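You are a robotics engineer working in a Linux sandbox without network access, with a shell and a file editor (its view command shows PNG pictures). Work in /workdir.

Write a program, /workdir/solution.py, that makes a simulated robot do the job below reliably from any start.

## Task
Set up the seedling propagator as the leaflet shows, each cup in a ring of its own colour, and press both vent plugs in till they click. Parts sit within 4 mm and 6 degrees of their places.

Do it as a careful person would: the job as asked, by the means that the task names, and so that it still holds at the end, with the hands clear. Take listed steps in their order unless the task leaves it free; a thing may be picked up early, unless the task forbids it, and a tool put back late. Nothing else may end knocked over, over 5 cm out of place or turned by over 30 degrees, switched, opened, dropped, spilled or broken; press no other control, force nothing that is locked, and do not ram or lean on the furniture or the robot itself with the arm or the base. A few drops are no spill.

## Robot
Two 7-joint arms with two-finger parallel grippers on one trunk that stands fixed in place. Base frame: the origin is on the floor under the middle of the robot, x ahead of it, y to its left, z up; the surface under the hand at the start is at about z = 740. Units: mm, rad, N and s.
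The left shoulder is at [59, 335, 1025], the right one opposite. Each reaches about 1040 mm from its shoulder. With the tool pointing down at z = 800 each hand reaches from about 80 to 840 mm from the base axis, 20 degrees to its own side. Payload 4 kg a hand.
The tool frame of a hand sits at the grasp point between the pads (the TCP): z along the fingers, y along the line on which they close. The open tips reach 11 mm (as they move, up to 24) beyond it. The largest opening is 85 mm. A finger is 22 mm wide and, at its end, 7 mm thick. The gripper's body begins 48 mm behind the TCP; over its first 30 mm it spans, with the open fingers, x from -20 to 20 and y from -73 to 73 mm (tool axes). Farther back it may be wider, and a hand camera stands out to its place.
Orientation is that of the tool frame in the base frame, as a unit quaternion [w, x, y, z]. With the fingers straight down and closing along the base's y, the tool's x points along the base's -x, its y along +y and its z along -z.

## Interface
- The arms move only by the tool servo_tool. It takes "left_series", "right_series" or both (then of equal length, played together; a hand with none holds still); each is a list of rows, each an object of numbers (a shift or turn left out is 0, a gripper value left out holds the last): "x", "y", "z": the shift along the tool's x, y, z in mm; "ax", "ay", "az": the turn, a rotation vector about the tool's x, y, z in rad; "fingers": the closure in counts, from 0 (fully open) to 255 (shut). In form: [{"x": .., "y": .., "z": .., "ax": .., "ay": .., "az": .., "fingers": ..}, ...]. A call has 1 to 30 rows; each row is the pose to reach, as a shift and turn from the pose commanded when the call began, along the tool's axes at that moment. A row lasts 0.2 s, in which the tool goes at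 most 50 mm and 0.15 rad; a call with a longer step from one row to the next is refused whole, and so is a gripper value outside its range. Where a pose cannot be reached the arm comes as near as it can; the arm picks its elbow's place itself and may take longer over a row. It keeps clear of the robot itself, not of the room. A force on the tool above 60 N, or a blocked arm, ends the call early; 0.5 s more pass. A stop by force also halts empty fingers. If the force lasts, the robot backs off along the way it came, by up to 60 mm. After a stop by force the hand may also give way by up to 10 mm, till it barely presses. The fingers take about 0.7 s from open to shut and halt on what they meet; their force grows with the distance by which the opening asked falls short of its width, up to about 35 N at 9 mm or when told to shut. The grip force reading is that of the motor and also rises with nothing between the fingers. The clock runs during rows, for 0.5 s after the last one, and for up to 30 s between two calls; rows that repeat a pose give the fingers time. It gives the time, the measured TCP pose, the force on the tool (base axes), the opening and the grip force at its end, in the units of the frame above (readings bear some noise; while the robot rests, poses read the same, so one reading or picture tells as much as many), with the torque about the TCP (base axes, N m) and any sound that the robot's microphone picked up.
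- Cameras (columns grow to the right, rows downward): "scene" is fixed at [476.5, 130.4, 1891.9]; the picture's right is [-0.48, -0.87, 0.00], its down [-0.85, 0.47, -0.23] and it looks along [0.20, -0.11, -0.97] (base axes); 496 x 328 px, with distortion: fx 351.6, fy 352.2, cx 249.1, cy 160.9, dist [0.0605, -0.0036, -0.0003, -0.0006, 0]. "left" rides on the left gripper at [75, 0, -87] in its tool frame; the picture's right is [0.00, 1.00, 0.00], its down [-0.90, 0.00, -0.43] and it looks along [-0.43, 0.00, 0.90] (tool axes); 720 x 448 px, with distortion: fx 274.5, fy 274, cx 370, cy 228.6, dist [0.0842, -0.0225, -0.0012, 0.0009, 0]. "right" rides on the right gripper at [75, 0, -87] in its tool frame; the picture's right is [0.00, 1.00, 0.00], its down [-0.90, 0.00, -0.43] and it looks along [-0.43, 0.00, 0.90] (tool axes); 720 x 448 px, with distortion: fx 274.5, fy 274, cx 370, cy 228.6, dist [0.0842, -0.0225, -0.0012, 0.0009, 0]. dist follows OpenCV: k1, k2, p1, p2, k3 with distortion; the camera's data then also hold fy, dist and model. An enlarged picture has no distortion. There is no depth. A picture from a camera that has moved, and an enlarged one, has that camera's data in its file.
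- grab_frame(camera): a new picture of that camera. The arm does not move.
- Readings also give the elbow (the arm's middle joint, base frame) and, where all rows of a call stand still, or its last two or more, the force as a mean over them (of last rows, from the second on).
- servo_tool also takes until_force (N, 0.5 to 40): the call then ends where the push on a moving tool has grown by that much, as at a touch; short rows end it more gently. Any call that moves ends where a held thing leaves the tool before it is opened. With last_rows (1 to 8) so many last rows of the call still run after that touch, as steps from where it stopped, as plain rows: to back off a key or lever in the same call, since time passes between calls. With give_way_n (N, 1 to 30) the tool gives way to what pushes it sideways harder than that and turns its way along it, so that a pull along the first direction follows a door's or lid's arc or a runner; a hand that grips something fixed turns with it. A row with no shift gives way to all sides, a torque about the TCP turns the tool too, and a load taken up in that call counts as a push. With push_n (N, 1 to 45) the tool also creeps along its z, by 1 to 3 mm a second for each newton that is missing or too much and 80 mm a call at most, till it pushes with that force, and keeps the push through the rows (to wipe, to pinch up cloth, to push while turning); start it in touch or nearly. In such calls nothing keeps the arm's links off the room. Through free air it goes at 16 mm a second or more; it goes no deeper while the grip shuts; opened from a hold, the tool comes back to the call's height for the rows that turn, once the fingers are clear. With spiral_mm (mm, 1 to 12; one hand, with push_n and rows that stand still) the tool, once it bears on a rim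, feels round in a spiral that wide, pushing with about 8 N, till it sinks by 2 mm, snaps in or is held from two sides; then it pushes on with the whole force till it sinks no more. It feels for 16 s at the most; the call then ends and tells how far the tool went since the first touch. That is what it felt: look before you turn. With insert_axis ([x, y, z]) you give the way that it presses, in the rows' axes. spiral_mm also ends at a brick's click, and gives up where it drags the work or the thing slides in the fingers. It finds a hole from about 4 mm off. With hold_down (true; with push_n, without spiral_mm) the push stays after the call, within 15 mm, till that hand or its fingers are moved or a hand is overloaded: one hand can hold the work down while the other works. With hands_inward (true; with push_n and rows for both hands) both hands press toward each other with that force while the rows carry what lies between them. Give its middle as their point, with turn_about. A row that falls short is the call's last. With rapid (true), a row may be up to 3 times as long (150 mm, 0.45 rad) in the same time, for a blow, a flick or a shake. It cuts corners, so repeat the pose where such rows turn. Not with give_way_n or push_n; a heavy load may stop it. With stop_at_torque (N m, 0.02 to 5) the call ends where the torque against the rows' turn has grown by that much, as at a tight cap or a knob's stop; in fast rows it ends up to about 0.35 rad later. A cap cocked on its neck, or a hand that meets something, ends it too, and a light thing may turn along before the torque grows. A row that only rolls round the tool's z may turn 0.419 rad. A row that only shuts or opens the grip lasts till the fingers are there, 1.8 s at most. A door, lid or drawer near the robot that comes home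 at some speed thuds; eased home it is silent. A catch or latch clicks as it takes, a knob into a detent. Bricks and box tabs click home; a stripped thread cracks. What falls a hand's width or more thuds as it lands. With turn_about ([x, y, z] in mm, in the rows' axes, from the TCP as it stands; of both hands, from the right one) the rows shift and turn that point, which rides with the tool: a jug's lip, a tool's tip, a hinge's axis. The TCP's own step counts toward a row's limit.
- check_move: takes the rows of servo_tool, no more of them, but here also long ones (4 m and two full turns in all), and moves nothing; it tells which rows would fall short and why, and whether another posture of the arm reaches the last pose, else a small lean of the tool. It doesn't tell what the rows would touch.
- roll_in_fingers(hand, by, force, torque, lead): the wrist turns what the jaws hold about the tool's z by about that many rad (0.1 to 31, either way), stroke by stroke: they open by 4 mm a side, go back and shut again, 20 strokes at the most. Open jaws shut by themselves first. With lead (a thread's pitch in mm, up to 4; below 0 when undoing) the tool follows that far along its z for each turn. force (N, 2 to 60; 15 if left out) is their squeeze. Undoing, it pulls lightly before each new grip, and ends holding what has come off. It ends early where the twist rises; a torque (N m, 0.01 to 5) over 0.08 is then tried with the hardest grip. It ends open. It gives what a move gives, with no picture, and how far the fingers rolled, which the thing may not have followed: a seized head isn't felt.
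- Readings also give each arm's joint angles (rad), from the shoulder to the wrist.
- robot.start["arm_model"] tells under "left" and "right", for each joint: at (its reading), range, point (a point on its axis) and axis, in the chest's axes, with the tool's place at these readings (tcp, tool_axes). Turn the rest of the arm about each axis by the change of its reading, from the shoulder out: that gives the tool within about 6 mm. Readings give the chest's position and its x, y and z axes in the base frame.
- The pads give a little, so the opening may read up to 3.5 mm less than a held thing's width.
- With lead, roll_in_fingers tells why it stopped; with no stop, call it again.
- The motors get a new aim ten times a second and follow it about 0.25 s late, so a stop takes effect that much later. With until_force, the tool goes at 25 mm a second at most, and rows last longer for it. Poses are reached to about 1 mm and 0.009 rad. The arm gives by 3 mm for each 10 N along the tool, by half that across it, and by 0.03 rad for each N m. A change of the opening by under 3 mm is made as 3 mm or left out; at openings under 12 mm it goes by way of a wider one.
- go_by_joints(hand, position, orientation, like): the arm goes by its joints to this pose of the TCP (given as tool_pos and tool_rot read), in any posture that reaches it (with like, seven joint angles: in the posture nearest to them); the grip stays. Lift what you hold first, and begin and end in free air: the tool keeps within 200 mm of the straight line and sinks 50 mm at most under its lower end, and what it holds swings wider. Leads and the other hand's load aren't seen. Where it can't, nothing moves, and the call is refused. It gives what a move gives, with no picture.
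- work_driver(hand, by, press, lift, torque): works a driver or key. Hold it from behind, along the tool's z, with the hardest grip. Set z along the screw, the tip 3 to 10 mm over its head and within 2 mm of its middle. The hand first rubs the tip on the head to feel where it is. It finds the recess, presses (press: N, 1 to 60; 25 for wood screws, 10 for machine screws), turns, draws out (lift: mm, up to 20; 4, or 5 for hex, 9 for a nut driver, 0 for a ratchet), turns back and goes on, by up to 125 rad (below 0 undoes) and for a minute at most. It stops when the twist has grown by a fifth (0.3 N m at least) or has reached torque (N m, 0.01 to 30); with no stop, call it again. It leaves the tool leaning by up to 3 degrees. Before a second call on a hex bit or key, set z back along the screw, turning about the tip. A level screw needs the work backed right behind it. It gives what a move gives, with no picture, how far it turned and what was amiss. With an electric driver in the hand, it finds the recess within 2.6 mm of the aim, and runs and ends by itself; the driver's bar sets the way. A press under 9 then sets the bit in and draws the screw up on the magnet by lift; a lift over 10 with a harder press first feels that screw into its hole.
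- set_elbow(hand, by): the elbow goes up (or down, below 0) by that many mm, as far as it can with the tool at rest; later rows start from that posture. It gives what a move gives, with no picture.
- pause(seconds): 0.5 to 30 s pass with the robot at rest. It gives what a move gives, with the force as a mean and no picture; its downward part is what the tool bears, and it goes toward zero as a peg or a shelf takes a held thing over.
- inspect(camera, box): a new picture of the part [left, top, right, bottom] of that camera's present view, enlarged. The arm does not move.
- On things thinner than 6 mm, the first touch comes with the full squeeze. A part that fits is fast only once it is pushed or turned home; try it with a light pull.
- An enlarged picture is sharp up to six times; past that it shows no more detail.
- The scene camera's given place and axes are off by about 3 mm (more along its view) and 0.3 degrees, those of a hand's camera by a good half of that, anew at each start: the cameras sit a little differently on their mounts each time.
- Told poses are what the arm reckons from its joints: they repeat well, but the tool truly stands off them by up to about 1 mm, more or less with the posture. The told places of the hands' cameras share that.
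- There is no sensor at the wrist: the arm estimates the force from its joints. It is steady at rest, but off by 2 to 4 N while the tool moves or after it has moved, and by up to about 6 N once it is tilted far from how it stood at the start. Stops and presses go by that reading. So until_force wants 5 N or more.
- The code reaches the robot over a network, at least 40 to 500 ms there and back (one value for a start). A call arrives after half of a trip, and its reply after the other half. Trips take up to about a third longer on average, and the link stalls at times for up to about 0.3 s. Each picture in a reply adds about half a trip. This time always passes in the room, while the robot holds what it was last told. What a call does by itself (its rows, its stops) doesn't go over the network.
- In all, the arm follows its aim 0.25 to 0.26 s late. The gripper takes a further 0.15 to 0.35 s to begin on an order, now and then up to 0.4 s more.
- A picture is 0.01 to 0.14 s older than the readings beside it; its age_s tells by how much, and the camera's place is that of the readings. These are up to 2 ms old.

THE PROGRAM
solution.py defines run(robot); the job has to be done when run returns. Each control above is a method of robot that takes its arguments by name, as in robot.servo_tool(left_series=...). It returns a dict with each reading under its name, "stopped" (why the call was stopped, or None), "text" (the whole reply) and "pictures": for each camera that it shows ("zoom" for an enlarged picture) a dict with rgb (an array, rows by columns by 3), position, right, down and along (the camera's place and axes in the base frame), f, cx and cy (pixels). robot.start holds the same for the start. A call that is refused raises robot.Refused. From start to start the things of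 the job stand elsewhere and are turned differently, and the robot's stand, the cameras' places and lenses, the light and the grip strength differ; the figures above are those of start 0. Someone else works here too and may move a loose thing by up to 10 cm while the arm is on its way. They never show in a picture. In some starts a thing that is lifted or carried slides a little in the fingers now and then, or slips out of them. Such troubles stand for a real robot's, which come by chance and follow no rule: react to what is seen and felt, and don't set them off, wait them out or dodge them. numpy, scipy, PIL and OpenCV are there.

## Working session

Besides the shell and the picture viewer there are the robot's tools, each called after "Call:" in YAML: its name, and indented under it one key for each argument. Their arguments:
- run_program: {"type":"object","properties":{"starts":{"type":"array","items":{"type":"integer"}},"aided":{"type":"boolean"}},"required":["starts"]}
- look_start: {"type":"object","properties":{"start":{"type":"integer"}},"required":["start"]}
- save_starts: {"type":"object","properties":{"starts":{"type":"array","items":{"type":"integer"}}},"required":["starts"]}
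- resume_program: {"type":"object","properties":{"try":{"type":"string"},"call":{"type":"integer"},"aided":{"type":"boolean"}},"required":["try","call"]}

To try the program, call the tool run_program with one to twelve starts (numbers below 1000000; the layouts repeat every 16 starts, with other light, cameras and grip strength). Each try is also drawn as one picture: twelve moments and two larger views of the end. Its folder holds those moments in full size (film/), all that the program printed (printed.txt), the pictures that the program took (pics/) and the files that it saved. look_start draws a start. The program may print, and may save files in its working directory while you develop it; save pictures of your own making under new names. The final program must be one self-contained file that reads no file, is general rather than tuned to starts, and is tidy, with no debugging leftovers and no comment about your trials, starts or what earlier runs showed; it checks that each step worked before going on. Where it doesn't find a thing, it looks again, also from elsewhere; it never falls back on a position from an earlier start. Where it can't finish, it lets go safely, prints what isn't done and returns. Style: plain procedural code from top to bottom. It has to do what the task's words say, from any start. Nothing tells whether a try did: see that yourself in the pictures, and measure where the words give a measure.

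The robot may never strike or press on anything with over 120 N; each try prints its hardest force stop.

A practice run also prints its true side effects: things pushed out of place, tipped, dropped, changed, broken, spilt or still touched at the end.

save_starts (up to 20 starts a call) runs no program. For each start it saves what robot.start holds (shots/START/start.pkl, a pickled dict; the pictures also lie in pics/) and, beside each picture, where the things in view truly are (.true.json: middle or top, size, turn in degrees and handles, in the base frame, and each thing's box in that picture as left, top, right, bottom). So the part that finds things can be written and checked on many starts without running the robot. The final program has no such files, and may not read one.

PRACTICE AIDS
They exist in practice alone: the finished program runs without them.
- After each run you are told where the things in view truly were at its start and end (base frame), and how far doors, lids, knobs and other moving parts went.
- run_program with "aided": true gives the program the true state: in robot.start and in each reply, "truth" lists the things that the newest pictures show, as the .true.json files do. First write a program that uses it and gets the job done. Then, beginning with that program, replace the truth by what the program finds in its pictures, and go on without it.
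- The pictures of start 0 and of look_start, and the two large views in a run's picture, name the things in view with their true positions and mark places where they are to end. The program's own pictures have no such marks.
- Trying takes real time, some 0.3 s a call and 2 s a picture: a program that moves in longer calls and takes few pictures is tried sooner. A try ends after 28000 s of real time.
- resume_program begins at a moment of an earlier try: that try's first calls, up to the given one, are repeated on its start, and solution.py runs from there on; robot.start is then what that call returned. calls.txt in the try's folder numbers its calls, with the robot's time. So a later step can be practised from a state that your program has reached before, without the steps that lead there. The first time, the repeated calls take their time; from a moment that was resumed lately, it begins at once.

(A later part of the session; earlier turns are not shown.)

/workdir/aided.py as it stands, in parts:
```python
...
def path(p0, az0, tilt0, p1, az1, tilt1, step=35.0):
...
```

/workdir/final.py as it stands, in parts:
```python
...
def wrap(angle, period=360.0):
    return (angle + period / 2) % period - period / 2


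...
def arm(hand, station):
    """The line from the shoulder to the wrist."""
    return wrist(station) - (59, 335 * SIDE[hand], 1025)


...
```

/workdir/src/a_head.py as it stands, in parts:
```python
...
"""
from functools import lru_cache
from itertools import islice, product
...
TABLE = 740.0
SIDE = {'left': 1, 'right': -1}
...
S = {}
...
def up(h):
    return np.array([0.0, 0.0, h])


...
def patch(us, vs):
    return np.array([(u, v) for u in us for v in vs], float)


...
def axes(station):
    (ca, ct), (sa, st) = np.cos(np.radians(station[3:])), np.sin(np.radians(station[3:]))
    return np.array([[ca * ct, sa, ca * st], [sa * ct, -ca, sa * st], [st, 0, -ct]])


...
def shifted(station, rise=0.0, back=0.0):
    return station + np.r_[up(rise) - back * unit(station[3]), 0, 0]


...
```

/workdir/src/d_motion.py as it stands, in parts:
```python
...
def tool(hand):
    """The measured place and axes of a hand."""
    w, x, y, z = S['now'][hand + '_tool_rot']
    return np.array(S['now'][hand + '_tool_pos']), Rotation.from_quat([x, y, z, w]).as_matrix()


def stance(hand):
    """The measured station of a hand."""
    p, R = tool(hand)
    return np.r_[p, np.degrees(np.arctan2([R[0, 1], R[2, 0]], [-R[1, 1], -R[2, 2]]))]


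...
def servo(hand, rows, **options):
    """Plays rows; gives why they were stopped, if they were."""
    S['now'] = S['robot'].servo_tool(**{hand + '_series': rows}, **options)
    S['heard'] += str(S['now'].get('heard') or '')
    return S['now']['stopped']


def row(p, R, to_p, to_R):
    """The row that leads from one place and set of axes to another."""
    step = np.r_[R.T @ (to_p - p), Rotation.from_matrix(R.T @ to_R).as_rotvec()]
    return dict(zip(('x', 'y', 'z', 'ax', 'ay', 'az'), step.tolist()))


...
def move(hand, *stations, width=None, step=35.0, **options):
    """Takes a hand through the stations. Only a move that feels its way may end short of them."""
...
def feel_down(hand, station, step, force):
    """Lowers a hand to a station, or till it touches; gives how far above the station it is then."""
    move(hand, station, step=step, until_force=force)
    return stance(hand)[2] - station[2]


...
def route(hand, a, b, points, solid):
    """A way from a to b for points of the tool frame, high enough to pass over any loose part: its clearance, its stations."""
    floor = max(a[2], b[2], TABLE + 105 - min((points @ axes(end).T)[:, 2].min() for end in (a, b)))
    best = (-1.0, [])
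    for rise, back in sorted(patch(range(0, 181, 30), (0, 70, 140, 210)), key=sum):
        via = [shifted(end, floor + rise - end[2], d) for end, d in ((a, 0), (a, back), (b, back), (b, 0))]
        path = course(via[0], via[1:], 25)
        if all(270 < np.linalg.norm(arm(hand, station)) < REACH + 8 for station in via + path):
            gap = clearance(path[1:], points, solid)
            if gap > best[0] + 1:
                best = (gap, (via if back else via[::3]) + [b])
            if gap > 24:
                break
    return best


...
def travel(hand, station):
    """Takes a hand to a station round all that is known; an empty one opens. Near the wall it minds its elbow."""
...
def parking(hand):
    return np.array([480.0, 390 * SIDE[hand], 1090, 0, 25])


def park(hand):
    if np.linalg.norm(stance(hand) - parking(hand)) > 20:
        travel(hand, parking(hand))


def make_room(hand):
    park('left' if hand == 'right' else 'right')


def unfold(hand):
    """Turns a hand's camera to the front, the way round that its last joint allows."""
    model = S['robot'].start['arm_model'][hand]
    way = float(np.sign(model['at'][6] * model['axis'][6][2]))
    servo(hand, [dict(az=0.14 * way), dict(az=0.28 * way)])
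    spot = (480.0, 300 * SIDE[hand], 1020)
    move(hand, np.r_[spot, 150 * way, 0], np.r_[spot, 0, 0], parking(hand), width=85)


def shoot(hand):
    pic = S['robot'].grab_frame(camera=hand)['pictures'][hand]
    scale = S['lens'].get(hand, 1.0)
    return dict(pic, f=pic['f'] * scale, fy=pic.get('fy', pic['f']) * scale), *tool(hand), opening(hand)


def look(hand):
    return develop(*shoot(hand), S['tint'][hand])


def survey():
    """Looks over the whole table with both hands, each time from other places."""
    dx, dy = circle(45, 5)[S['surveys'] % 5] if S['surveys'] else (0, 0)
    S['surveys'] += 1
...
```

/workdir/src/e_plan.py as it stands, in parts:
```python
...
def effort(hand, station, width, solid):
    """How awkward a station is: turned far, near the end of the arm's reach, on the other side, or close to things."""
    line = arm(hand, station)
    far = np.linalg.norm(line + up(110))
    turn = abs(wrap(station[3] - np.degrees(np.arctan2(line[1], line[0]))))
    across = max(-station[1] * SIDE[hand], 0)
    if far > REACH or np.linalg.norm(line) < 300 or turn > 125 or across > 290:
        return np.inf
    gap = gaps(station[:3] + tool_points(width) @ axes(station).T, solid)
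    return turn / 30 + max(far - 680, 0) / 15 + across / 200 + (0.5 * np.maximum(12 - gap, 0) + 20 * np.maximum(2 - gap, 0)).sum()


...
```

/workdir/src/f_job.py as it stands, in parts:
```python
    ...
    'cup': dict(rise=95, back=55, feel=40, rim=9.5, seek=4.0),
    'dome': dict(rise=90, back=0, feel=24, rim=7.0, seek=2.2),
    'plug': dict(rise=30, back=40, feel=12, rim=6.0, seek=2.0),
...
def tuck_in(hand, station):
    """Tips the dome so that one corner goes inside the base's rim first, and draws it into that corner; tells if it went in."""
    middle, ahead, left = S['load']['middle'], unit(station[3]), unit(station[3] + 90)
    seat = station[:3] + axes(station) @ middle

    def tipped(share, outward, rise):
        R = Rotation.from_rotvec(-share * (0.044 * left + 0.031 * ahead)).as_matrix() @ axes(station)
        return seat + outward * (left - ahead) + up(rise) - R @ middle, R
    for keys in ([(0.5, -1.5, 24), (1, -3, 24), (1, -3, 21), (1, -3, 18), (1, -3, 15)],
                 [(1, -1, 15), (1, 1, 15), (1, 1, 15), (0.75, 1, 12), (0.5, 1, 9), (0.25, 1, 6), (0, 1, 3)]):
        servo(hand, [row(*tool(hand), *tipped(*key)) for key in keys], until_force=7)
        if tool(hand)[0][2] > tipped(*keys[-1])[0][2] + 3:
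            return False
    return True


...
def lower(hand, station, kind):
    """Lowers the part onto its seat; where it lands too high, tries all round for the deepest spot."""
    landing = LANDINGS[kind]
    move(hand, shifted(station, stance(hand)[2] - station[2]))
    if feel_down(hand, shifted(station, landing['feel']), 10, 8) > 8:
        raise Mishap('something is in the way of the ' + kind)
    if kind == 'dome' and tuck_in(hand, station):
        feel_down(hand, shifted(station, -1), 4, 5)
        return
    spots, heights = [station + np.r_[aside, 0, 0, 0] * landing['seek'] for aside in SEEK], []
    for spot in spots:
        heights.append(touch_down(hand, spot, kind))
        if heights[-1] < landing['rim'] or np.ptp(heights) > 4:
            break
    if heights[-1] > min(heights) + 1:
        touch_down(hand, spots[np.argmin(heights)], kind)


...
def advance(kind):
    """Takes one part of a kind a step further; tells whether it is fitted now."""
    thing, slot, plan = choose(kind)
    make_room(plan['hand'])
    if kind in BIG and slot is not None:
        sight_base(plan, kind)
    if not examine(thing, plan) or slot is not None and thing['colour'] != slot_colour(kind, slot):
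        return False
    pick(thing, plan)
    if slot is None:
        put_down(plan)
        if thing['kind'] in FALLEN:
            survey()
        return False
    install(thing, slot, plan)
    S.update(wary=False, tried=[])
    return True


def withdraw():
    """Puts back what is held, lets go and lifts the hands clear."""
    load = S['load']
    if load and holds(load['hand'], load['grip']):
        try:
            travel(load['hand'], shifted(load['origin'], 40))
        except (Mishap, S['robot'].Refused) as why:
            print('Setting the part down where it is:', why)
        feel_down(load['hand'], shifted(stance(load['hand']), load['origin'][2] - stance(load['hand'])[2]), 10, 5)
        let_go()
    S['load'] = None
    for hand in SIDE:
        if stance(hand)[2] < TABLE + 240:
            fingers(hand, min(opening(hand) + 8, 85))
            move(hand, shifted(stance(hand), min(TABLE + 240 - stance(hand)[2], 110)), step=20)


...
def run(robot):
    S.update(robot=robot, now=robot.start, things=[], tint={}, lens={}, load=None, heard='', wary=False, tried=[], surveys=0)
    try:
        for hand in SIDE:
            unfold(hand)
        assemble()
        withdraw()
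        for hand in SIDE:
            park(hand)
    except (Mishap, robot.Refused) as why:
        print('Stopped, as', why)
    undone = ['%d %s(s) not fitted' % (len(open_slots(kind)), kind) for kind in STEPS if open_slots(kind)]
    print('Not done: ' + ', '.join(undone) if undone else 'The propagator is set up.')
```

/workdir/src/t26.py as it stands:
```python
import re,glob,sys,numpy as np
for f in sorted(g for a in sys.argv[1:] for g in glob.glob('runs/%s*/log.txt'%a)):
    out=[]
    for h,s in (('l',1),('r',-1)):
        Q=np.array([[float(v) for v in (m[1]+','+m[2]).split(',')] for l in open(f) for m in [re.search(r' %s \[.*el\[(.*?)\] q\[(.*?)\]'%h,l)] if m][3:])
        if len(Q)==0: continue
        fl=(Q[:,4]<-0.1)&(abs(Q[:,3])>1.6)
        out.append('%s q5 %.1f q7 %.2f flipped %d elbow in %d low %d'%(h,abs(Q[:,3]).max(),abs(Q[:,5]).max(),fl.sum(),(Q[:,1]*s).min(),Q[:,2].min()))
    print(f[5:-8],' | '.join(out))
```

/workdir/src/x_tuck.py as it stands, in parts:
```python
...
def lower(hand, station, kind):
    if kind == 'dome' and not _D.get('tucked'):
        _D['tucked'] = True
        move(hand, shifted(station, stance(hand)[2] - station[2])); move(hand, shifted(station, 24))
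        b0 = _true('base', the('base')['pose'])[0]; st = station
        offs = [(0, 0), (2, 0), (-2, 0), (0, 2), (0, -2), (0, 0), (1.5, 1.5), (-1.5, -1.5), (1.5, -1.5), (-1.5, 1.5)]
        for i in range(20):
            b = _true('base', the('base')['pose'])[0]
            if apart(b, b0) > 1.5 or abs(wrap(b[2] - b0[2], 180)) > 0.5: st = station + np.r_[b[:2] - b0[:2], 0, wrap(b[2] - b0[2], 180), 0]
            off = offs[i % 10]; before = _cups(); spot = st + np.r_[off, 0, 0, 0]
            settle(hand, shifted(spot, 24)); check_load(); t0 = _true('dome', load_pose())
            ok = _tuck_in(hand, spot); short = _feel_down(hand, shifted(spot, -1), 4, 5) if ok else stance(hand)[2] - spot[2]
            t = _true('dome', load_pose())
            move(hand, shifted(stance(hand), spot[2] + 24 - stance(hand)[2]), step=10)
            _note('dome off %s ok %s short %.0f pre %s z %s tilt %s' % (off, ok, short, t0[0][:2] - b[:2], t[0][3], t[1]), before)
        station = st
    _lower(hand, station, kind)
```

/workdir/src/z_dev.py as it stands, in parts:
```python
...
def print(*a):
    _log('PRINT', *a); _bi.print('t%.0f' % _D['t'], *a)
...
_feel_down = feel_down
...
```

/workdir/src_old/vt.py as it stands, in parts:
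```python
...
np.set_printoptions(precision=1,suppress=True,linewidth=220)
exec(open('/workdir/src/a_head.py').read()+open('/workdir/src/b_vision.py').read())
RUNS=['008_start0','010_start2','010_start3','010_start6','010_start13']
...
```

```bash
cd /workdir; python3 src/t26.py 024 022 | head -30; grep -v "    fit\|pic " runs/024_start111/log.txt | cut -c1-170 | awk '{ if ($0 ~ /PLAN|PRINT/) print; else if (match($0,/q\[[^]]*\]/)) { q=substr($0,RSTART+2,RLENGTH-3); split(q,a,","); if (a[1]>1.3||a[1]<-1.3) print } }' | head -70
```

```text
022_start63 l q5 1.2 q7 1.52 flipped 0 elbow in 71 low 1115 | r q5 0.4 q7 1.20 flipped 0 elbow in 103 low 1155
022_start64 l q5 0.7 q7 1.24 flipped 0 elbow in 77 low 1180 | r q5 0.4 q7 1.10 flipped 0 elbow in 29 low 1140
022_start65 l q5 1.0 q7 1.44 flipped 0 elbow in 10 low 1155 | r q5 0.9 q7 1.28 flipped 0 elbow in 85 low 1112
022_start66 l q5 0.7 q7 1.41 flipped 0 elbow in 45 low 1168 | r q5 0.9 q7 1.38 flipped 0 elbow in 48 low 1110
022_start67 l q5 1.2 q7 0.83 flipped 0 elbow in 31 low 1147 | r q5 1.1 q7 0.98 flipped 0 elbow in 55 low 1277
022_start68 l q5 0.5 q7 0.96 flipped 0 elbow in 3 low 1185 | r q5 0.5 q7 0.81 flipped 0 elbow in 53 low 1170
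022_start73 l q5 1.5 q7 1.76 flipped 0 elbow in 25 low 1115 | r q5 0.5 q7 1.03 flipped 0 elbow in 80 low 1153
022_start75 l q5 0.9 q7 1.50 flipped 0 elbow in 31 low 1137 | r q5 1.2 q7 1.62 flipped 0 elbow in 86 low 1053
022_start76 l q5 2.3 q7 2.07 flipped 0 elbow in -55 low 1113 | r q5 0.7 q7 1.15 flipped 0 elbow in 58 low 1090
022_start79 l q5 1.1 q7 0.91 flipped 0 elbow in 38 low 1112 | r q5 1.0 q7 0.97 flipped 0 elbow in 104 low 1178
024_start111 l q5 2.4 q7 3.07 flipped 54 elbow in -69 low 1051 | r q5 0.5 q7 0.97 flipped 0 elbow in 247 low 1159
024_start83 l q5 0.8 q7 1.05 flipped 0 elbow in 57 low 1130 | r q5 1.1 q7 1.38 flipped 0 elbow in -34 low 1099
024_start85 l q5 0.8 q7 1.66 flipped 0 elbow in 21 low 1117 | r q5 1.2 q7 1.43 flipped 0 elbow in 90 low 1182
024_start87 l q5 0.4 q7 0.92 flipped 0 elbow in 34 low 1170 | r q5 2.2 q7 2.00 flipped 0 elbow in -24 low 1035
024_start89 l q5 0.5 q7 0.92 flipped 0 elbow in 92 low 1076 | r q5 2.3 q7 2.09 flipped 0 elbow in 17 low 1037
024_start92 l q5 0.8 q7 1.57 flipped 0 elbow in -29 low 1084 | r q5 2.6 q7 2.54 flipped 18 elbow in 55 low 1093
024_start93 l q5 0.7 q7 1.69 flipped 0 elbow in 57 low 1059 | r q5 0.5 q7 1.06 flipped 0 elbow in 84 low 1175
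024_start96 l q5 2.2 q7 2.99 flipped 0 elbow in -87 low 1057 | r q5 2.2 q7 1.96 flipped 0 elbow in 1 low 1134
PLAN leg [645.  137.5   0.    0. ] -> [832.5  54.  -90.    4. ] effort 7.6 right [66.2 45. ] [45. 45.] 15 0.1s
PLAN leg [540.  122.5   0.    0. ] -> [ 834.  -144.7  -89.4    4. ] effort 7.0 left [-1.5 50. ] [-49.9  50. ] 15 0.2s
  #44 107 examine/examine/travel/move l [494.3, 123.5, 892.2] F[1.0, -1.3, 1.2] w85.3 el[280, 261, 1376] q[2.047, 0.986, -2.639]  
  #46 110 pick/move l [526.6, 121.5, 816.0] F[1.2, -0.7, 1.0] w38.4 el[363, 234, 1301] q[2.262, 1.133, -2.759]  
  #47 113 pick/feel_down/feel_down/move l [526.3, 121.0, 782.2] F[0.7, 0.0, 2.2] w38.4 el[386, 217, 1265] q[2.332, 1.203, -2.827]  
  #49 114 pick/fingers l [526.4, 121.1, 782.2] F[1.0, -0.2, 2.3] w14.8 el[386, 217, 1265] q[2.332, 1.203, -2.827]  
  #50 116 pick/move l [526.4, 121.4, 806.9] F[0.9, -0.6, -0.3] w14.8 el[369, 229, 1291] q[2.281, 1.154, -2.78]  
  #51 120 aim/hover/travel/move l [790.7, -93.2, 836.8] F[2.7, -2.0, -0.1] w14.8 el[426, 240, 1211] q[2.377, -0.244, -1.869]  
  #53 122 lower/move l [823.3, -133.4, 836.4] F[2.1, -2.7, -2.2] w14.8 el[422, 180, 1176] q[2.379, -0.396, -2.072]  
  #54 125 lower/feel_down/feel_down/move l [824.7, -132.4, 798.7] F[2.8, -1.4, 0.1] w14.8 el[435, 187, 1151] q[2.395, -0.356, -2.021]  
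  #55 126 lower/touch_down/settle/move l [823.4, -133.5, 797.9] F[3.1, -1.5, 0.7] w14.8 el[434, 186, 1150] q[2.393, -0.353, -2.019]  
  #56 127 lower/touch_down/settle/move l [824.8, -132.4, 798.4] F[2.1, -2.1, -0.5] w14.8 el[434, 185, 1152] q[2.395, -0.349, -2.018]  
  #57 128 lower/touch_down/settle/move l [823.9, -132.6, 797.7] F[2.2, -2.3, -1.2] w14.8 el[436, 190, 1150] q[2.386, -0.339, -1.995]  
  #58 130 touch_down/feel_down/feel_down/move l [823.3, -132.9, 785.5] F[2.5, -2.3, 0.4] w14.8 el[437, 187, 1143] q[2.381, -0.34, -1.993]  
  #59 131 let_go/fingers l [823.3, -132.8, 785.4] F[2.3, -1.7, 0.4] w23.7 el[437, 187, 1143] q[2.381, -0.34, -1.993]  
  #60 133 let_go/move l [823.5, -133.5, 855.8] F[3.6, -2.2, -1.0] w23.7 el[418, 181, 1187] q[2.424, -0.429, -2.122]  
  #61 134 seated/travel/move l [805.4, -109.5, 895.8] F[1.8, -2.4, -0.7] w84.8 el[404, 206, 1232] q[2.424, -0.415, -2.087]  
PLAN leg [660. 330.   0.   0.] -> [705.9  49.7 -89.4   4. ] effort 8.0 left [-0.4 35. ] [ 8. 35.] 15 0.1s
  #63 140 examine/examine/travel/move l [620.6, 330.1, 893.1] F[1.8, -0.7, 0.6] w84.8 el[254, 322, 1397] q[2.182, -0.061, -2.183]  
  #65 144 pick/move l [652.6, 329.4, 819.2] F[2.1, -0.6, -0.4] w37.7 el[326, 385, 1345] q[2.304, 0.19, -2.222]  
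  #66 146 pick/feel_down/feel_down/move l [652.1, 328.0, 783.4] F[1.1, -1.6, 0.9] w37.7 el[354, 413, 1314] q[2.379, 0.318, -2.244]  
  #68 148 pick/fingers l [652.9, 327.9, 784.3] F[1.3, -0.3, 1.4] w14.8 el[352, 408, 1315] q[2.361, 0.305, -2.236]  
  #69 149 pick/move l [652.2, 328.5, 808.1] F[0.6, -0.2, -0.7] w14.8 el[335, 391, 1336] q[2.306, 0.222, -2.217]  
  #70 153 aim/hover/travel/move l [645.9, 40.1, 839.7] F[0.3, 0.2, 1.1] w14.8 el[172, -50, 1167] q[1.85, -0.745, -3.016]  
  #72 155 lower/move l [698.2, 51.5, 839.4] F[1.0, 0.4, -1.1] w14.8 el[221, -36, 1155] q[1.874, -0.785, -3.044]  
  #73 158 lower/feel_down/feel_down/move l [698.9, 51.4, 799.8] F[0.9, -0.8, 0.3] w14.8 el[227, -40, 1136] q[1.801, -0.714, -3.004]  
  #74 160 touch_down/feel_down/feel_down/move l [698.7, 51.4, 791.5] F[0.4, -0.4, 1.1] w14.8 el[229, -40, 1131] q[1.801, -0.71, -3.009] stopped in row 4 (left hand): the 
  #75 161 lower/touch_down/move l [698.5, 51.6, 799.9] F[0.6, -0.1, -0.3] w14.8 el[227, -40, 1135] q[1.815, -0.721, -3.014]  
  #76 162 lower/touch_down/settle/move l [696.7, 50.7, 800.2] F[0.6, 0.9, -0.3] w14.8 el[224, -39, 1138] q[1.801, -0.709, -3.0]  
  #77 163 lower/touch_down/settle/move l [696.8, 52.6, 800.1] F[0.2, -0.5, 0.2] w14.8 el[225, -40, 1139] q[1.799, -0.707, -2.995]  
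  #78 164 lower/touch_down/settle/move l [696.8, 51.1, 800.9] F[-0.6, 0.1, 0.9] w14.8 el[226, -40, 1137] q[1.817, -0.721, -3.014]  
  #79 166 touch_down/feel_down/feel_down/move l [696.8, 50.6, 791.3] F[0.1, -0.7, 1.0] w14.8 el[226, -42, 1132] q[1.801, -0.7, -3.009] stopped in row 4 (left hand): the f
  #80 167 lower/touch_down/move l [697.0, 51.0, 800.9] F[-0.2, 0.4, -1.3] w14.8 el[225, -40, 1137] q[1.817, -0.712, -3.014]  
  #81 168 lower/touch_down/settle/move l [699.7, 51.5, 799.7] F[-0.2, 0.0, -0.1] w14.8 el[228, -38, 1139] q[1.801, -0.709, -3.002]  
  #82 169 lower/touch_down/settle/move l [700.9, 51.9, 800.1] F[-0.9, 0.1, -0.6] w14.8 el[228, -39, 1135] q[1.819, -0.716, -3.018]  
  #83 170 lower/touch_down/settle/move l [700.1, 51.1, 800.4] F[-0.8, 0.6, -0.3] w14.8 el[227, -40, 1135] q[1.819, -0.716, -3.019]  
  #84 172 touch_down/feel_down/feel_down/move l [700.5, 50.9, 797.6] F[-0.7, -0.3, 0.4] w14.8 el[227, -39, 1134] q[1.817, -0.712, -3.019] stopped in row 4 (left hand): th
  #85 173 lower/touch_down/settle/move l [696.4, 51.5, 800.4] F[1.4, -1.0, -0.6] w14.8 el[227, -39, 1140] q[1.815, -0.716, -3.009]  
  #86 175 touch_down/feel_down/feel_down/move l [696.8, 51.5, 791.2] F[1.6, -1.0, 1.1] w14.8 el[226, -40, 1134] q[1.799, -0.695, -3.002] stopped in row 4 (left hand): the
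  #87 176 let_go/fingers l [696.7, 51.5, 791.1] F[1.4, -0.7, 0.1] w23.7 el[226, -40, 1134] q[1.799, -0.693, -3.002]  
  #88 178 let_go/move l [697.2, 51.3, 860.9] F[0.0, -0.4, -1.9] w23.2 el[216, -36, 1160] q[1.89, -0.834, -3.056]  
  #89 180 seated/travel/move l [668.1, 47.6, 899.0] F[1.2, -0.6, 0.7] w85.3 el[186, -45, 1167] q[1.874, -0.934, -3.039]  
PLAN leg [625.  85.   0.   0.] -> [ 708.2 -145.9  -89.4    4. ] effort 9.0 right [33.9 30. ] [-5.1 30. ] 15 0.2s
  #91 182 make_room/park/travel/move l [668.2, 46.2, 1039.7] F[0.7, -0.4, -0.9] w85.3 el[233, -40, 1128] q[1.656, -1.538, -3.061]  [('left hand out of reach, approached a
PRINT Looking again, as the left hand did not get through: it fell short
  #92 186 survey/travel/move l [534.1, 353.2, 1018.9] F[1.0, -0.5, -0.1] w85.3 el[298, 59, 1242] q[1.826, -1.604, -1.918]  
  #94 189 survey/travel/move l [753.9, 352.3, 1048.7] F[0.1, -1.2, 0.0] w85.3 el[371, 106, 1200] q[1.426, -1.407, -2.22]  
  #96 193 survey/travel/move l [573.8, 62.6, 1018.8] F[1.1, -0.6, 0.1] w85.3 el[160, -59, 1151] q[1.742, -1.552, -2.749]  
  #98 197 make_room/park/travel/move l [481.5, 390.9, 1090.0] F[1.1, -1.2, -0.6] w85.3 el[239, 100, 1328] q[2.108, -1.562, -1.941]  
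PLAN leg [625.   87.5   0.    0. ] -> [ 705. -144.  -90.    4.] effort 9.7 left [-21.6  30. ] [-14.2  30. ] 15 0.2s
  #109 235 examine/examine/travel/move l [591.2, 101.7, 893.5] F[0.6, -1.4, -0.4] w85.3 el[206, -44, 1153] q[1.47, -1.374, -2.033]  
  #111 240 pick/move l [617.2, 87.4, 819.3] F[2.1, -0.1, -0.2] w37.9 el[226, -49, 1099] q[1.304, -1.306, -2.026]  
  #116 249 aim/hover/travel/move l [648.9, -130.1, 837.6] F[1.4, -0.7, -0.4] w14.8 el[189, -69, 1062] q[1.527, -1.218, -2.962]  
  #118 251 lower/move l [693.4, -141.3, 837.8] F[0.4, -0.5, -0.2] w14.8 el[234, -48, 1078] q[1.628, -1.159, -3.061]  [('left hand out of reach, approached as far as the a
  #119 253 lower/feel_down/feel_down/move l [698.2, -145.4, 809.8] F[0.8, -0.5, -0.6] w14.8 el[238, -51, 1051] q[1.56, -1.138, -3.058]  [('left hand out of reach, approac
PRINT Looking again, as something is in the way of the leg
  #120 254 withdraw/travel/move l [698.2, -145.3, 836.8] F[0.4, -1.4, 0.9] w14.8 el[238, -48, 1077] q[1.634, -1.143, -3.067]  [('left hand out of reach, approached as far
PRINT Setting the part down where it is: the left hand did not get through: it fell short
  #121 256 withdraw/feel_down/feel_down/move l [698.3, -145.4, 795.1] F[1.1, 0.8, 1.8] w14.8 el[238, -50, 1057] q[1.602, -1.084, -3.049] stopped in row 6 (left hand): the
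  #122 258 withdraw/let_go/fingers l [698.3, -145.3, 795.0] F[1.4, 0.9, 1.0] w23.2 el[238, -50, 1057] q[1.602, -1.084, -3.049]  
  #123 259 withdraw/let_go/move l [697.1, -144.7, 842.5] F[0.4, -1.5, -1.5] w23.2 el[237, -48, 1079] q[1.627, -1.159, -3.065]  [('left hand out of reach, approached as fa
PRINT Looking again, as the left hand did not get through: it fell short
  #124 260 withdraw/fingers l [697.1, -145.1, 842.1] F[0.6, -1.0, -1.0] w31.2 el[238, -48, 1078] q[1.625, -1.157, -3.067]  
  #125 262 withdraw/move l [696.7, -145.2, 866.3] F[1.5, -0.6, -0.2] w31.2 el[238, -45, 1092] q[1.641, -1.19, -3.065]  [('left hand out of reach, approached as far as the
PRINT Looking again, as the left hand did not get through: it fell short
  #126 263 withdraw/fingers l [696.7, -145.3, 866.3] F[1.5, -0.6, -0.2] w39.2 el[238, -45, 1092] q[1.641, -1.19, -3.065]  
  #127 264 withdraw/move l [696.6, -144.2, 876.8] F[1.2, -1.3, -0.5] w39.2 el[241, -45, 1088] q[1.599, -1.236, -3.067]  [('left hand out of reach, approached as far as th
PRINT Looking again, as the left hand did not get through: it fell short
  #128 265 withdraw/fingers l [696.5, -144.3, 876.9] F[1.0, -1.4, -0.6] w47.2 el[240, -45, 1088] q[1.599, -1.236, -3.067]  
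  #129 266 withdraw/move l [695.0, -145.6, 888.3] F[1.0, -1.0, -0.1] w47.2 el[238, -42, 1104] q[1.655, -1.222, -3.063]  [('left hand out of reach, approached as far as th
```

```bash
cd /workdir; cat > src/t27.py <<'E'
import re,glob,sys,numpy as np
sys.path.insert(0,'/workdir')
import final as F
np.set_printoptions(precision=1,suppress=True,linewidth=200)
R=[]
for f in sorted(g for a in sys.argv[1:] for g in glob.glob('runs/%s*/log.txt'%a)):
    plan=None; prevq={}
    for l in open(f):
        m=re.match(r'PLAN (.*?) \[(.*?)\] -> \[(.*?)\] effort (\S+) (\w+) \[(.*?)\] \[(.*?)\]',l)
        if m: plan=(m[1],m[5],np.array(m[6].split(),float),m[4]); q0=prevq.get(m[5][0])
        m=re.match(r'  #\d+ \d+ (\S+) (\w) \[(.*?)\].*el\[(.*?)\] q\[(.*?)\]',l)
        if m:
            q=np.array(m[5].split(','),float); prevq[m[2]]=q
            if m[1]=='pick/fingers' and plan:
                st=np.r_[np.array(m[3].split(','),float),plan[2]]; line=F.arm(plan[1],st); d=np.linalg.norm(line)
                turn=abs(F.wrap(st[3]-np.degrees(np.arctan2(line[1],line[0]))))
                inp=st[4]*np.cos(np.radians(turn))-(d-320)/6
                R.append((inp,f[5:-8],plan[0],plan[1],round(d),round(turn),st[4],plan[3],q,q0))
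R.sort(key=lambda r:-r[0])
for r in R:
    if r[0]>15 or abs(r[8][0])>1.4: print('%.0f'%r[0],*r[1:])
print(len(R))
E
python3 src/t27.py 022 024 | head -60
```

```text
62 024_start92 leg left 307 4 60.0 7.1 [-0.  -1.3 -0. ] [-0.   0.9  0.2]
49 022_start73 leg left 324 4 50.0 7.8 [-0.2 -0.9  0.3] [-0.5  0.6  0.2]
49 024_start85 leg left 326 2 50.0 5.6 [-0.1 -0.9  0.1] [-0.7  0.9 -0.4]
47 024_start89 leg left 367 2 55.0 5.8 [-0.  -0.9  0.1] [-0.1  0.9  0.3]
44 022_start68 red cup right 324 1 45.0 16.5 [ 0.2 -0.7 -0.2] [ 0.1  0.6 -0.3]
44 024_start83 leg left 355 3 50.0 5.3 [-0.  -0.8  0. ] [-0.3  0.8 -0.3]
44 022_start65 leg left 358 3 50.0 7.5 [-0.1 -0.8  0.1] [-0.1  0.6  0.3]
42 022_start79 leg left 369 4 50.0 7.5 [-0.1 -0.8  0.1] [-0.2  0.6  0.3]
42 022_start63 leg left 369 4 50.0 7.5 [ 0.1 -0.8 -0.3] [-0.1  0.6  0.2]
41 024_start93 leg left 374 5 50.0 5.9 [-0.2 -0.8  0.3] [-0.6  0.8 -0.2]
40 022_start65 yellow cup right 321 2 40.0 8.5 [ 0.4 -0.6 -0.5] [ 0.7  0.9 -1.1]
39 022_start66 yellow cup right 323 1 40.0 8.1 [ 0.3 -0.6 -0.3] [-0.   0.6  0.2]
39 024_start111 leg left 313 41 50.0 7.0 [ 2.3  1.2 -2.8] [-0.1  0.9  0.2]
38 022_start63 plug left 303 2 35.0 1.9 [ 0.1 -0.5 -0.2] [ 0.5  0.8 -1. ]
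38 022_start66 plug left 303 2 35.0 1.9 [ 0.2 -0.6 -0.3] [ 0.5  0.8 -0.9]
37 022_start67 leg left 371 3 45.0 7.3 [-0.2 -0.6  0.2] [-0.5  0.8 -0.2]
36 022_start73 yellow cup right 345 1 40.0 12.6 [-0.1 -0.5  0.2] [-0.1  0.6  0.2]
36 022_start66 leg left 377 2 45.0 7.3 [-0.2 -0.6  0.3] [-0.1  0.6  0.3]
35 024_start87 yellow cup right 348 2 40.0 12.6 [-0.6 -0.6  0.9] [-0.   0.9  0.2]
34 024_start96 plug right 325 3 35.0 1.6 [-2.2  0.8  2. ] [-0.5  1.   0.6]
34 022_start64 plug right 325 3 35.0 2.0 [ 0.3 -0.5 -0.4] [-0.1  0.6  0.2]
34 024_start83 yellow cup right 356 1 40.0 10.3 [-0.1 -0.4  0.1] [ 0.3  0.8 -0.8]
34 024_start83 white cup right 329 2 35.0 5.8 [ 0.5 -0.4 -0.6] [ 0.6  0.5 -1.1]
32 024_start92 plug right 335 2 35.0 1.6 [ 0.7 -0.6 -0.9] [-0.1  0.9  0.3]
32 024_start85 white cup right 305 32 35.0 5.3 [-0.6 -0.5  0.1] [-0.7  1.1  1.4]
32 024_start96 leg left 318 51 50.0 7.5 [-2.2  1.1  3. ] [-0.1  0.9  0.2]
31 022_start65 white cup right 344 3 35.0 4.7 [ 0.3 -0.3 -0.3] [0.5 1.  0.9]
31 022_start65 white cup right 345 1 35.0 5.4 [ 0.7 -0.5 -0.7] [ 0.8  0.7 -1.1]
30 024_start92 red cup right 320 1 30.0 6.9 [ 0.7 -0.3 -0.7] [ 0.6  1.2 -1.6]
30 022_start63 red cup right 321 0 30.0 6.5 [-0.4 -0.3  0.4] [-0.2  0.6  0.3]
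30 022_start68 plug left 381 2 40.0 2.1 [ 0.  -0.5 -0.1] [ 0.1  0.6 -0.9]
30 022_start76 leg right 316 15 30.0 9.4 [ 0.1 -0.3 -0.4] [-0.1  0.6  0.3]
29 024_start93 plug right 355 1 35.0 2.1 [ 0.  -0.4 -0. ] [-0.1  0.9  0.2]
29 024_start85 plug right 355 2 35.0 1.6 [-0.6 -0.5  0.7] [0.1 0.9 0.1]
29 022_start67 leg left 356 0 35.0 8.0 [-0.3 -0.4  0.3] [-0.4  0.3  0.3]
29 024_start85 leg left 357 0 35.0 8.0 [-0.5 -0.4  0.6] [-0.1  0.9  0.2]
29 024_start83 leg left 358 0 35.0 7.8 [ 0.1 -0.4 -0.1] [0.4 0.3 0.3]
28 024_start93 white cup right 364 0 35.0 4.9 [-0.2 -0.3  0.2] [-0.2  0.5  0.3]
28 022_start66 leg left 364 1 35.0 8.1 [-0.2 -0.4  0.3] [-0.4  0.3  0.2]
28 024_start92 white cup right 364 4 35.0 4.4 [ 0.5 -0.3 -0.5] [0.6 1.3 1. ]
28 024_start87 leg right 453 5 50.0 6.6 [ 0.2 -0.5 -0.5] [ 0.3  0.7 -0.7]
27 024_start83 plug left 365 3 35.0 1.7 [-0.6 -0.5  0.6] [-0.4  0.8 -0.3]
27 024_start93 plug left 365 2 35.0 1.6 [-0.3 -0.4  0.3] [-0.1  0.8 -0.4]
27 022_start63 plug right 367 2 35.0 1.9 [ 0.  -0.4 -0.1] [-0.1  0.6  0.2]
27 022_start64 yellow cup right 400 1 40.0 8.8 [-0.2 -0.3  0.2] [-0.1  0.6  0.2]
26 024_start85 dome left 402 3 40.0 2.1 [-0.1 -0.1  0.2] [-0.1  1.4 -1.6]
26 024_start92 dome left 492 3 55.0 5.7 [ 0.6 -0.5 -1. ] [-0.   0.9  0.2]
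26 022_start75 leg left 462 3 50.0 8.0 [-0.  -0.5 -0. ] [-0.1  0.6  0.2]
26 024_start85 yellow cup right 373 1 35.0 10.4 [-0.8 -0.4  1. ] [-0.3  0.8 -0.3]
26 022_start68 plug right 373 1 35.0 1.9 [ 0.4 -0.4 -0.4] [-0.   0.6  0.2]
26 022_start76 red cup right 373 0 35.0 16.7 [ 0.2 -0.3 -0.2] [ 0.2  0.5 -0.4]
26 024_start92 red cup right 375 0 35.0 16.4 [ 2.2  0.5 -2. ] [ 1.2  0.8 -1. ]
26 024_start96 plug left 375 3 35.0 1.7 [ 0.4 -0.4 -0.5] [ 0.5  0.8 -1. ]
26 024_start83 plug right 375 3 35.0 1.6 [-0.2 -0.3  0.2] [-0.1  0.9  0.2]
26 022_start64 plug left 375 4 35.0 2.0 [ 0.1 -0.3 -0.2] [ 0.3  0.7 -0.8]
26 024_start87 white cup right 376 0 35.0 5.7 [-0.5 -0.3  0.6] [-0.4  0.6 -0.1]
26 022_start65 leg left 377 1 35.0 7.9 [-0.3 -0.3  0.3] [-0.3  0.2  0.2]
25 022_start68 leg right 437 4 45.0 7.2 [ 0.1 -0.4 -0.2] [ 0.2  0.7 -0.6]
25 022_start75 white cup right 348 2 30.0 5.9 [ 0.7 -0.3 -0.7] [ 0.9  0.6 -1.1]
25 022_start76 leg left 378 0 35.0 8.5 [-2.2  0.5  2.1] [-0.3  0.6  0.5]
```

```bash
cd /workdir; cat > src/t28.py <<'E'
import re,glob,sys,numpy as np
for f in sorted(g for a in sys.argv[1:] for g in glob.glob('runs/%s*/log.txt'%a)):
    state={'l':False,'r':False}; mx={'l':0,'r':0}
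    for l in open(f):
        m=re.match(r'  #(\d+) \d+ (\S+) (\w) \[(.*?)\].*el\[(.*?)\] q\[(.*?)\]',l)
        if m:
            q=np.array(m[6].split(','),float); h=m[3]
            if state[h]: mx[h]=max(mx[h],abs(q[2]))
            if not state[h] and abs(q[0])>1.75: state[h]=True; mx[h]=abs(q[2]); print(f[5:-8],'IN ',m[1],m[2],h,m[4],q)
            elif state[h] and abs(q[0])<1.2: state[h]=False; print(f[5:-8],'   out',m[1],m[2],h,m[4],q,'max q7',mx[h])
    for h in state:
        if state[h]: print(f[5:-8],'   stays',h,mx[h])
E
python3 src/t28.py 01 02 | head -70
```

```text
015_start37 IN  28 aim/hover/travel/move l 785.1, 44.0, 838.0 [-2.105 -0.688  1.686]
015_start37    out 37 pick/travel/move l 584.8, 246.2, 891.1 [-0.382 -0.653  0.48 ] max q7 1.878
015_start39 IN  217 pick/travel/move r 561.6, -471.2, 909.3 [-2.03   0.351  2.011]
015_start39    out 224 aim/hover/travel/move r 821.0, -203.0, 903.9 [-0.988  0.773  1.347] max q7 2.197
015_start39 IN  273 pick/move r 692.8, -386.4, 857.7 [-1.988  0.284  1.866]
015_start39    out 278 aim/hover/travel/move r 738.6, -203.8, 904.8 [-1.098  0.656  1.581] max q7 2.025
016_start42 IN  118 pick/move l 639.7, 242.5, 819.9 [-1.995  0.382  1.829]
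016_start42    out 130 seated/travel/move l 674.3, 151.4, 897.6 [-1.18   0.599  0.429] max q7 1.927
016_start42 IN  132 pick/travel/move l 870.0, 230.2, 891.1 [-2.101  0.548  1.534]
016_start42    out 140 survey/travel/move l 533.4, 266.5, 1018.5 [-0.785  0.846  0.597] max q7 1.602
016_start42 IN  211 pick/travel/move l 878.2, 221.7, 890.7 [-2.072  0.37   1.67 ]
016_start42    out 219 survey/travel/move l 484.4, 284.0, 1020.7 [-0.44   0.682  0.354] max q7 1.772
016_start42 IN  233 pick/travel/move l 882.1, 213.6, 887.8 [-2.368  0.499  1.841]
016_start42    out 240 survey/travel/move l 533.3, 265.8, 1018.2 [-0.581  0.726  0.415] max q7 1.89
020_start51 IN  181 travel/move r 537.9, -460.0, 890.2 [-2.053  0.85   2.351]
020_start51    out 183 travel/move r 569.9, -469.3, 884.3 [-0.37   1.244  1.524] max q7 2.351
020_start51 IN  185 travel/move r 496.0, -147.8, 890.1 [-2.41   0.379  1.688]
020_start51    out 189 travel/move r 529.1, -159.3, 884.5 [-0.611  1.543  1.14 ] max q7 1.932
020_start51 IN  191 travel/move r 528.9, -278.7, 890.4 [-2.149  0.922  1.791]
020_start51    out 195 travel/move r 561.4, -289.2, 883.8 [-0.794  1.564  1.52 ] max q7 2.176
020_start55 IN  152 travel/move r 575.8, -127.7, 891.7 [ 2.009 -0.67  -1.534]
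020_start55 IN  159 travel/move l 551.6, 238.4, 891.3 [ 1.773 -1.147 -1.108]
020_start55    out 176 travel/move r 689.4, -373.1, 890.5 [ 1.1   -0.51  -1.216] max q7 2.684
020_start55 IN  178 travel/move r 706.9, -397.2, 891.0 [ 2.072 -1.183 -1.36 ]
020_start55    out 180 travel/move r 740.0, -340.0, 890.6 [ 1.19  -0.391 -1.403] max q7 1.403
020_start55 IN  182 travel/move r 757.6, -363.9, 891.0 [ 2.065 -1.218 -1.52 ]
020_start55    stays l 2.449
020_start55    stays r 2.628
020_start58 IN  154 travel/move l 661.6, 274.9, 889.9 [-2.208  0.433  1.878]
020_start58    out 156 travel/move l 680.0, 298.8, 891.4 [-1.089  1.025  1.749] max q7 1.878
020_start58 IN  160 travel/move l 503.8, 497.7, 890.8 [-1.951  0.929  2.438]
020_start58    out 162 travel/move l 536.0, 508.9, 884.2 [-0.394  1.171  1.649] max q7 2.438
020_start58 IN  164 travel/move l 572.2, 258.4, 890.9 [-2.295  0.614  1.913]
020_start58    out 168 travel/move l 604.3, 269.9, 884.4 [-0.627  1.548  1.307] max q7 2.002
020_start58 IN  188 travel/move l 613.5, 171.3, 891.3 [ 2.19  -0.644 -1.6  ]
020_start58    stays l 2.227
022_start76 IN  57 pick/move l 613.8, 309.7, 819.3 [-2.147  0.428  1.998]
022_start76    out 62 aim/hover/travel/move l 648.0, -57.8, 835.7 [-0.934  0.833 -0.429] max q7 2.073
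024_start111 IN  44 examine/examine/travel/move l 494.3, 123.5, 892.2 [ 2.047  0.986 -2.639]
024_start111    stays l 3.068
024_start87 IN  40 pick/move r 581.0, -45.6, 819.0 [ 1.958  0.332 -1.866]
024_start87    out 45 aim/hover/travel/move r 802.0, -172.4, 887.6 [ 1.03   0.714 -1.091] max q7 2.005
024_start89 IN  122 pick/move r 609.9, -245.4, 857.3 [ 1.943  0.237 -1.876]
024_start89    out 127 aim/hover/travel/move r 649.2, -197.5, 905.4 [ 1.18   0.328 -1.143] max q7 2.089
024_start92 IN  91 pick/move r 524.1, -294.8, 819.6 [ 1.817  0.632 -2.196]
024_start92    out 109 seated/travel/move r 674.6, -248.0, 898.1 [ 1.157  0.6   -0.939] max q7 2.356
024_start92 IN  134 pick/feel_down/feel_down/move r 622.2, -278.6, 800.4 [ 2.046  0.578 -2.107]
024_start92    out 140 lower/move r 808.9, -145.0, 903.6 [ 1.127  0.768 -0.915] max q7 2.122
024_start92 IN  150 pick/move r 610.3, -364.9, 857.6 [ 1.899  0.353 -1.759]
024_start92    out 156 aim/hover/travel/move r 763.5, -44.4, 904.4 [ 1.08   1.292 -1.503] max q7 1.986
024_start92 IN  169 pick/feel_down/feel_down/move r 671.8, -560.8, 799.9 [ 1.82   0.18  -1.655]
024_start92    out 173 aim/hover/travel/move r 729.2, -488.6, 905.3 [ 1.056  0.546 -0.49 ] max q7 1.655
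024_start92 IN  311 aim/hover/travel/move r 726.7, -227.7, 927.1 [ 2.152 -0.51  -2.354]
024_start92    stays r 2.541
024_start96 IN  42 examine/examine/travel/move l 521.8, 233.6, 891.1 [-1.88   0.864  2.735]
024_start96    out 65 aim/hover/travel/move l 651.0, 44.7, 836.5 [-0.92   0.639 -0.072] max q7 2.993
024_start96 IN  80 pick/move r 527.0, -8.8, 820.2 [-1.953  0.513  1.726]
024_start96    out 92 seated/travel/move r 671.2, -141.4, 897.4 [-1.154  0.597  0.426] max q7 1.815
024_start96 IN  119 pick/feel_down/feel_down/move r 598.8, -72.0, 800.8 [-1.948  0.532  1.679]
024_start96    out 123 aim/hover/travel/move r 753.7, -42.8, 903.7 [-1.03   0.798  0.115] max q7 1.688
024_start96 IN  178 pick/feel_down/feel_down/move r 649.0, -452.3, 799.4 [-1.897  0.635  1.667]
024_start96    out 209 make_room/park/travel/move r 514.4, -342.0, 1088.2 [-0.562  0.99   0.639] max q7 1.794
024_start96 IN  231 pick/feel_down/feel_down/move r 641.1, -348.5, 800.6 [-1.995  0.599  1.791]
024_start96    out 246 make_room/park/travel/move r 570.5, -309.6, 1090.2 [-0.721  1.072  0.892] max q7 1.791
024_start96 IN  294 examine/examine/travel/move r 506.6, -178.8, 882.4 [-1.827  0.525  1.744]
024_start96    out 307 let_go/move r 766.0, -123.9, 966.5 [-1.185  0.899  0.709] max q7 1.963
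```

```bash
cd /workdir; cp -r src src_bak_024; python3 - <<'E'
import re
def sub(f,a,b):
    s=open(f).read(); assert s.count(a)==1,(f,a,s.count(a)); open(f,'w').write(s.replace(a,b))
sub('src/d_motion.py','''    floor = max(a[2], b[2], TABLE + 105 - min((points @ axes(end).T)[:, 2].min() for end in (a, b)))
''','''    floor = TABLE + 105 - min((points @ axes(end).T)[:, 2].min() for end in (a, b))
''')
sub('src/d_motion.py','''shifted(end, floor + rise - end[2], d) for''','''shifted(end, max(floor + rise - end[2], 0), d) for''')
sub('src/d_motion.py','''sorted(patch(range(0, 181, 30), (0, 70, 140, 210)), key=sum)''','''sorted(patch(range(0, 241, 30), (0, 70, 140, 210)), key=sum)''')
sub('src/d_motion.py','''    move(hand, np.r_[spot, 150 * way, 0], np.r_[spot, 0, 0], parking(hand), width=85)
''','''    move(hand, np.r_[spot, 150 * way, 0], np.r_[spot, 0, 0], parking(hand), width=85)
    S['posture'][hand] = S['now'][hand + '_joint angles']


def unwind(hand):
    """Turns an empty hand's wrist back, high above the table, if it has gone over and nears its stop."""
    joints = S['now'][hand + '_joint angles']
    if abs(joints[4]) < 1.75 and abs(joints[6]) < 2.4:
        return
    station = np.array([640.0, 280 * SIDE[hand], 1090, 0, 50])
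    with suppress(Mishap):
        travel(hand, station)
    if stance(hand)[2] > TABLE + 240:
        x, y, z, w = Rotation.from_matrix(axes(station)).as_quat().tolist()
        S['now'] = S['robot'].go_by_joints(hand=hand, position=station[:3].tolist(), orientation=[w, x, y, z], like=S['posture'][hand])
''')
sub('src/d_motion.py','''def park(hand):
    if np.linalg''','''def park(hand):
    unwind(hand)
    if np.linalg''')
sub('src/d_motion.py','''def make_room(hand):
    park('left' if hand == 'right' else 'right')
''','''def get_ready(hand):
    """Gets the other hand out of a hand's way."""
    park('left' if hand == 'right' else 'right')
    unwind(hand)
''')
sub('src/d_motion.py','make_room(hand)','get_ready(hand)')
sub('src/f_job.py',"make_room(plan['hand'])","get_ready(plan['hand'])")
sub('src/a_head.py','from functools import','from contextlib import suppress\nfrom functools import')
sub('src/f_job.py',"lens={}, load=None,","lens={}, posture={}, load=None,")
sub('src/f_job.py','''            move(hand, shifted(stance(hand), min(TABLE + 240 - stance(hand)[2], 110)), step=20)
''','''            with suppress(Mishap):
                move(hand, shifted(stance(hand), min(TABLE + 240 - stance(hand)[2], 110)), step=20)
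''')
sub('src/e_plan.py','''    return turn / 30 + max(far - 680, 0) / 15 + across / 200 + (0.5 * np.maximum(12 - gap, 0) + 20 * np.maximum(2 - gap, 0)).sum()
''','''    crowded = (0.5 * np.maximum(12 - gap, 0) + 20 * np.maximum(2 - gap, 0)).sum()
    return turn / 30 * (1 + max(400 - near, 0) / 60) + max(far - 680, 0) / 15 + across / 200 + crowded
''')
sub('src/e_plan.py','''    far = np.linalg.norm(line + up(110))
''','''    near, far = np.linalg.norm(line), np.linalg.norm(line + up(110))
''')
sub('src/e_plan.py','np.linalg.norm(line) < 300','near < 300')
sub('src/f_job.py','''-share * (0.044 * left + 0.031 * ahead)''','''-share * (0.07 * left + 0.05 * ahead)''')
sub('src/f_job.py','''    for keys in ([(0.5, -1.5, 24), (1, -3, 24), (1, -3, 21), (1, -3, 18), (1, -3, 15)],
                 [(1, -1, 15), (1, 1, 15), (1, 1, 15), (0.75, 1, 12), (0.5, 1, 9), (0.25, 1, 6), (0, 1, 3)]):
        servo(hand, [row(*tool(hand), *tipped(*key)) for key in keys], until_force=7)
        if tool(hand)[0][2] > tipped(*keys[-1])[0][2] + 3:
            return False
    return True
''','''
    def follow(*keys):
        servo(hand, [row(*tool(hand), *tipped(*key)) for key in keys], until_force=8)
        return tool(hand)[0][2] - tipped(*keys[-1])[0][2]
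    if follow((0.5, -2, 32), (1, -4, 32), (1, -4, 28), (1, -4, 24), (1, -4, 21), (1, -4, 18)) > 6:
        return False
    follow((1, -1, 18), (1, 2.3, 18), (1, 2.3, 18), (0.75, 2.3, 14), (0.5, 2.3, 10.5), (0.25, 2.3, 7), (0, 2.3, 3))
    return feel_down(hand, shifted(station, -1), 4, 5) < 9
''')
sub('src/f_job.py','''    if kind == 'dome' and tuck_in(hand, station):
        feel_down(hand, shifted(station, -1), 4, 5)
        return
''','''    if kind == 'dome' and tuck_in(hand, station):
        return
''')
sub('src/f_job.py',"back=0, feel=24, rim=7.0","back=0, feel=32, rim=7.0")
s=open('src/x_tuck.py').read()
s=s.replace(', 24)',', 32)').replace('+ 24 -','+ 32 -').replace("short = _feel_down(hand, shifted(spot, -1), 4, 5) if ok else stance(hand)[2] - spot[2]","short = stance(hand)[2] - spot[2]")
s=s.replace("offs = [(0, 0), (2, 0), (-2, 0), (0, 2), (0, -2), (0, 0), (1.5, 1.5), (-1.5, -1.5), (1.5, -1.5), (-1.5, 1.5)]","offs = [(0, 0), (3, 0), (-3, 0), (0, 3), (0, -3), (0, 0), (2.5, 2.5), (-2.5, -2.5), (2.5, -2.5), (-2.5, 2.5)]").replace('range(20)','range(10)')
open('src/x_tuck.py','w').write(s)
E
sed -n '/^def route/,/^def hand_outline/p' src/d_motion.py; cat src/t9.py; grep -n "no free way" runs/024_*/log.txt | head
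```

```text
def route(hand, a, b, points, solid):
    """A way from a to b for points of the tool frame, high enough to pass over any loose part: its clearance, its stations."""
    floor = TABLE + 105 - min((points @ axes(end).T)[:, 2].min() for end in (a, b))
    best = (-1.0, [])
    for rise, back in sorted(patch(range(0, 241, 30), (0, 70, 140, 210)), key=sum):
        via = [shifted(end, max(floor + rise - end[2], 0), d) for end, d in ((a, 0), (a, back), (b, back), (b, 0))]
        path = course(via[0], via[1:], 25)
        if all(270 < np.linalg.norm(arm(hand, station)) < REACH + 8 for station in via + path):
            gap = clearance(path[1:], points, solid)
            if gap > best[0] + 1:
                best = (gap, (via if back else via[::3]) + [b])
            if gap > 24:
                break
    return best


def hand_outline(hand):
exec(open('/workdir/src/vt.py').read())
import pickle,copy
from multiprocessing import Pool
W=pickle.load(open('/workdir/worlds.pkl','rb'))
def whole(k):
    S.update(things=copy.deepcopy(W[k]),rings=['white','red','yellow','white','yellow','red'],tried=[]); out=[]; t0=time.process_time()
    for _ in range(20):
        kind=next((kind for kind in STEPS if open_slots(kind)),None)
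        if kind is None: break
        try: th,slot,p=choose(kind)
        except Mishap as e: out.append(kind+' FAIL'); break
        txt='%s%d:%.0f'%(p['hand'][0],p['take'][4],p['effort']); S['tried']=[]
        if kind in BIG: txt=kind+' '+txt
        if slot is None: txt+='%s->%s'%(th['pose'][:3].astype(int).tolist(),p['goal'][:3].astype(int).tolist())
        th.update(pose=p['goal'],slot=slot); out.append(txt)
    return '%d %s %.0fs'%(k,' '.join(out),time.process_time()-t0)
def fallen(seed):
    rng=np.random.default_rng(seed); k=seed%16; part=('leg','cup')[seed//16%2]; kind='fallen '+part
    S.update(things=copy.deepcopy(W[k]),rings=['white','red','yellow','white','yellow','red'],tried=[])
    done=[('leg',i) for i in range(rng.integers(4) if part=='leg' else 4)]+([('deck',0)]+[('cup',i) for i in range(rng.integers(6))] if part=='cup' else [])
    for kd,slot in done:
        th=[t for t in things(kd) if t['slot'] is None and t['colour']==slot_colour(kd,slot)][0]; th.update(slot=slot,pose=slot_pose(kd,slot))
    th=[t for t in things(part) if t['slot'] is None][0]; base=the('base')['pose']
    for _ in range(200):
        xy=th['pose'][:2]+(base[:2]-th['pose'][:2])*rng.uniform(0,1)+rng.normal(0,70,2); pose=np.r_[xy,rng.uniform(0,360),0]
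        if part=='leg' and within(base,pose,130,95): pose[3]=4
        pts=place(pose,underside(kind),1)
        if on_table(pts) and gaps(pts,blocks(th)).min()>0: break
    th.update(kind=kind,pose=pose,colour=None); out=['%s %s'%(part,pose.astype(int).tolist())]; t0=time.process_time(); ok=False
    for _ in range(3):
        p=plan_for(th,None)
        if p is None: out.append('NONE'); break
        out.append('%s %s>%s e%.0f'%(p['hand'][0],p['take'][3:].astype(int).tolist(),p['put'][3:].astype(int).tolist(),p['effort']))
        if 'lean' in p['grip']: ok=True; break
        th['pose']=p['goal']
    return '%d %s %s %.0fs'%(seed,'OK ' if ok else 'BAD',' | '.join(out),time.process_time()-t0)
if __name__=='__main__':
    f,n={'whole':(whole,16),'fallen':(fallen,48)}[sys.argv[1]]
    for l in Pool(2).imap(f,range(n)): print(l,flush=True)
runs/024_start83/log.txt:347:PRINT Looking again, as there is no free way for the left hand
runs/024_start83/log.txt:471:PRINT Looking again, as there is no free way for the left hand
runs/024_start85/log.txt:336:PRINT Looking again, as there is no free way for the left hand
runs/024_start89/log.txt:309:PRINT Looking again, as there is no free way for the right hand
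runs/024_start89/log.txt:312:PRINT Looking again, as there is no free way for the right hand
runs/024_start89/log.txt:315:PRINT Looking again, as there is no free way for the right hand
runs/024_start89/log.txt:316:PRINT Looking again, as there is no free way for the right hand
runs/024_start89/log.txt:317:PRINT Looking again, as there is no free way for the right hand
runs/024_start89/log.txt:318:PRINT Looking again, as there is no free way for the right hand
runs/024_start89/log.txt:319:PRINT Looking again, as there is no free way for the right hand
```

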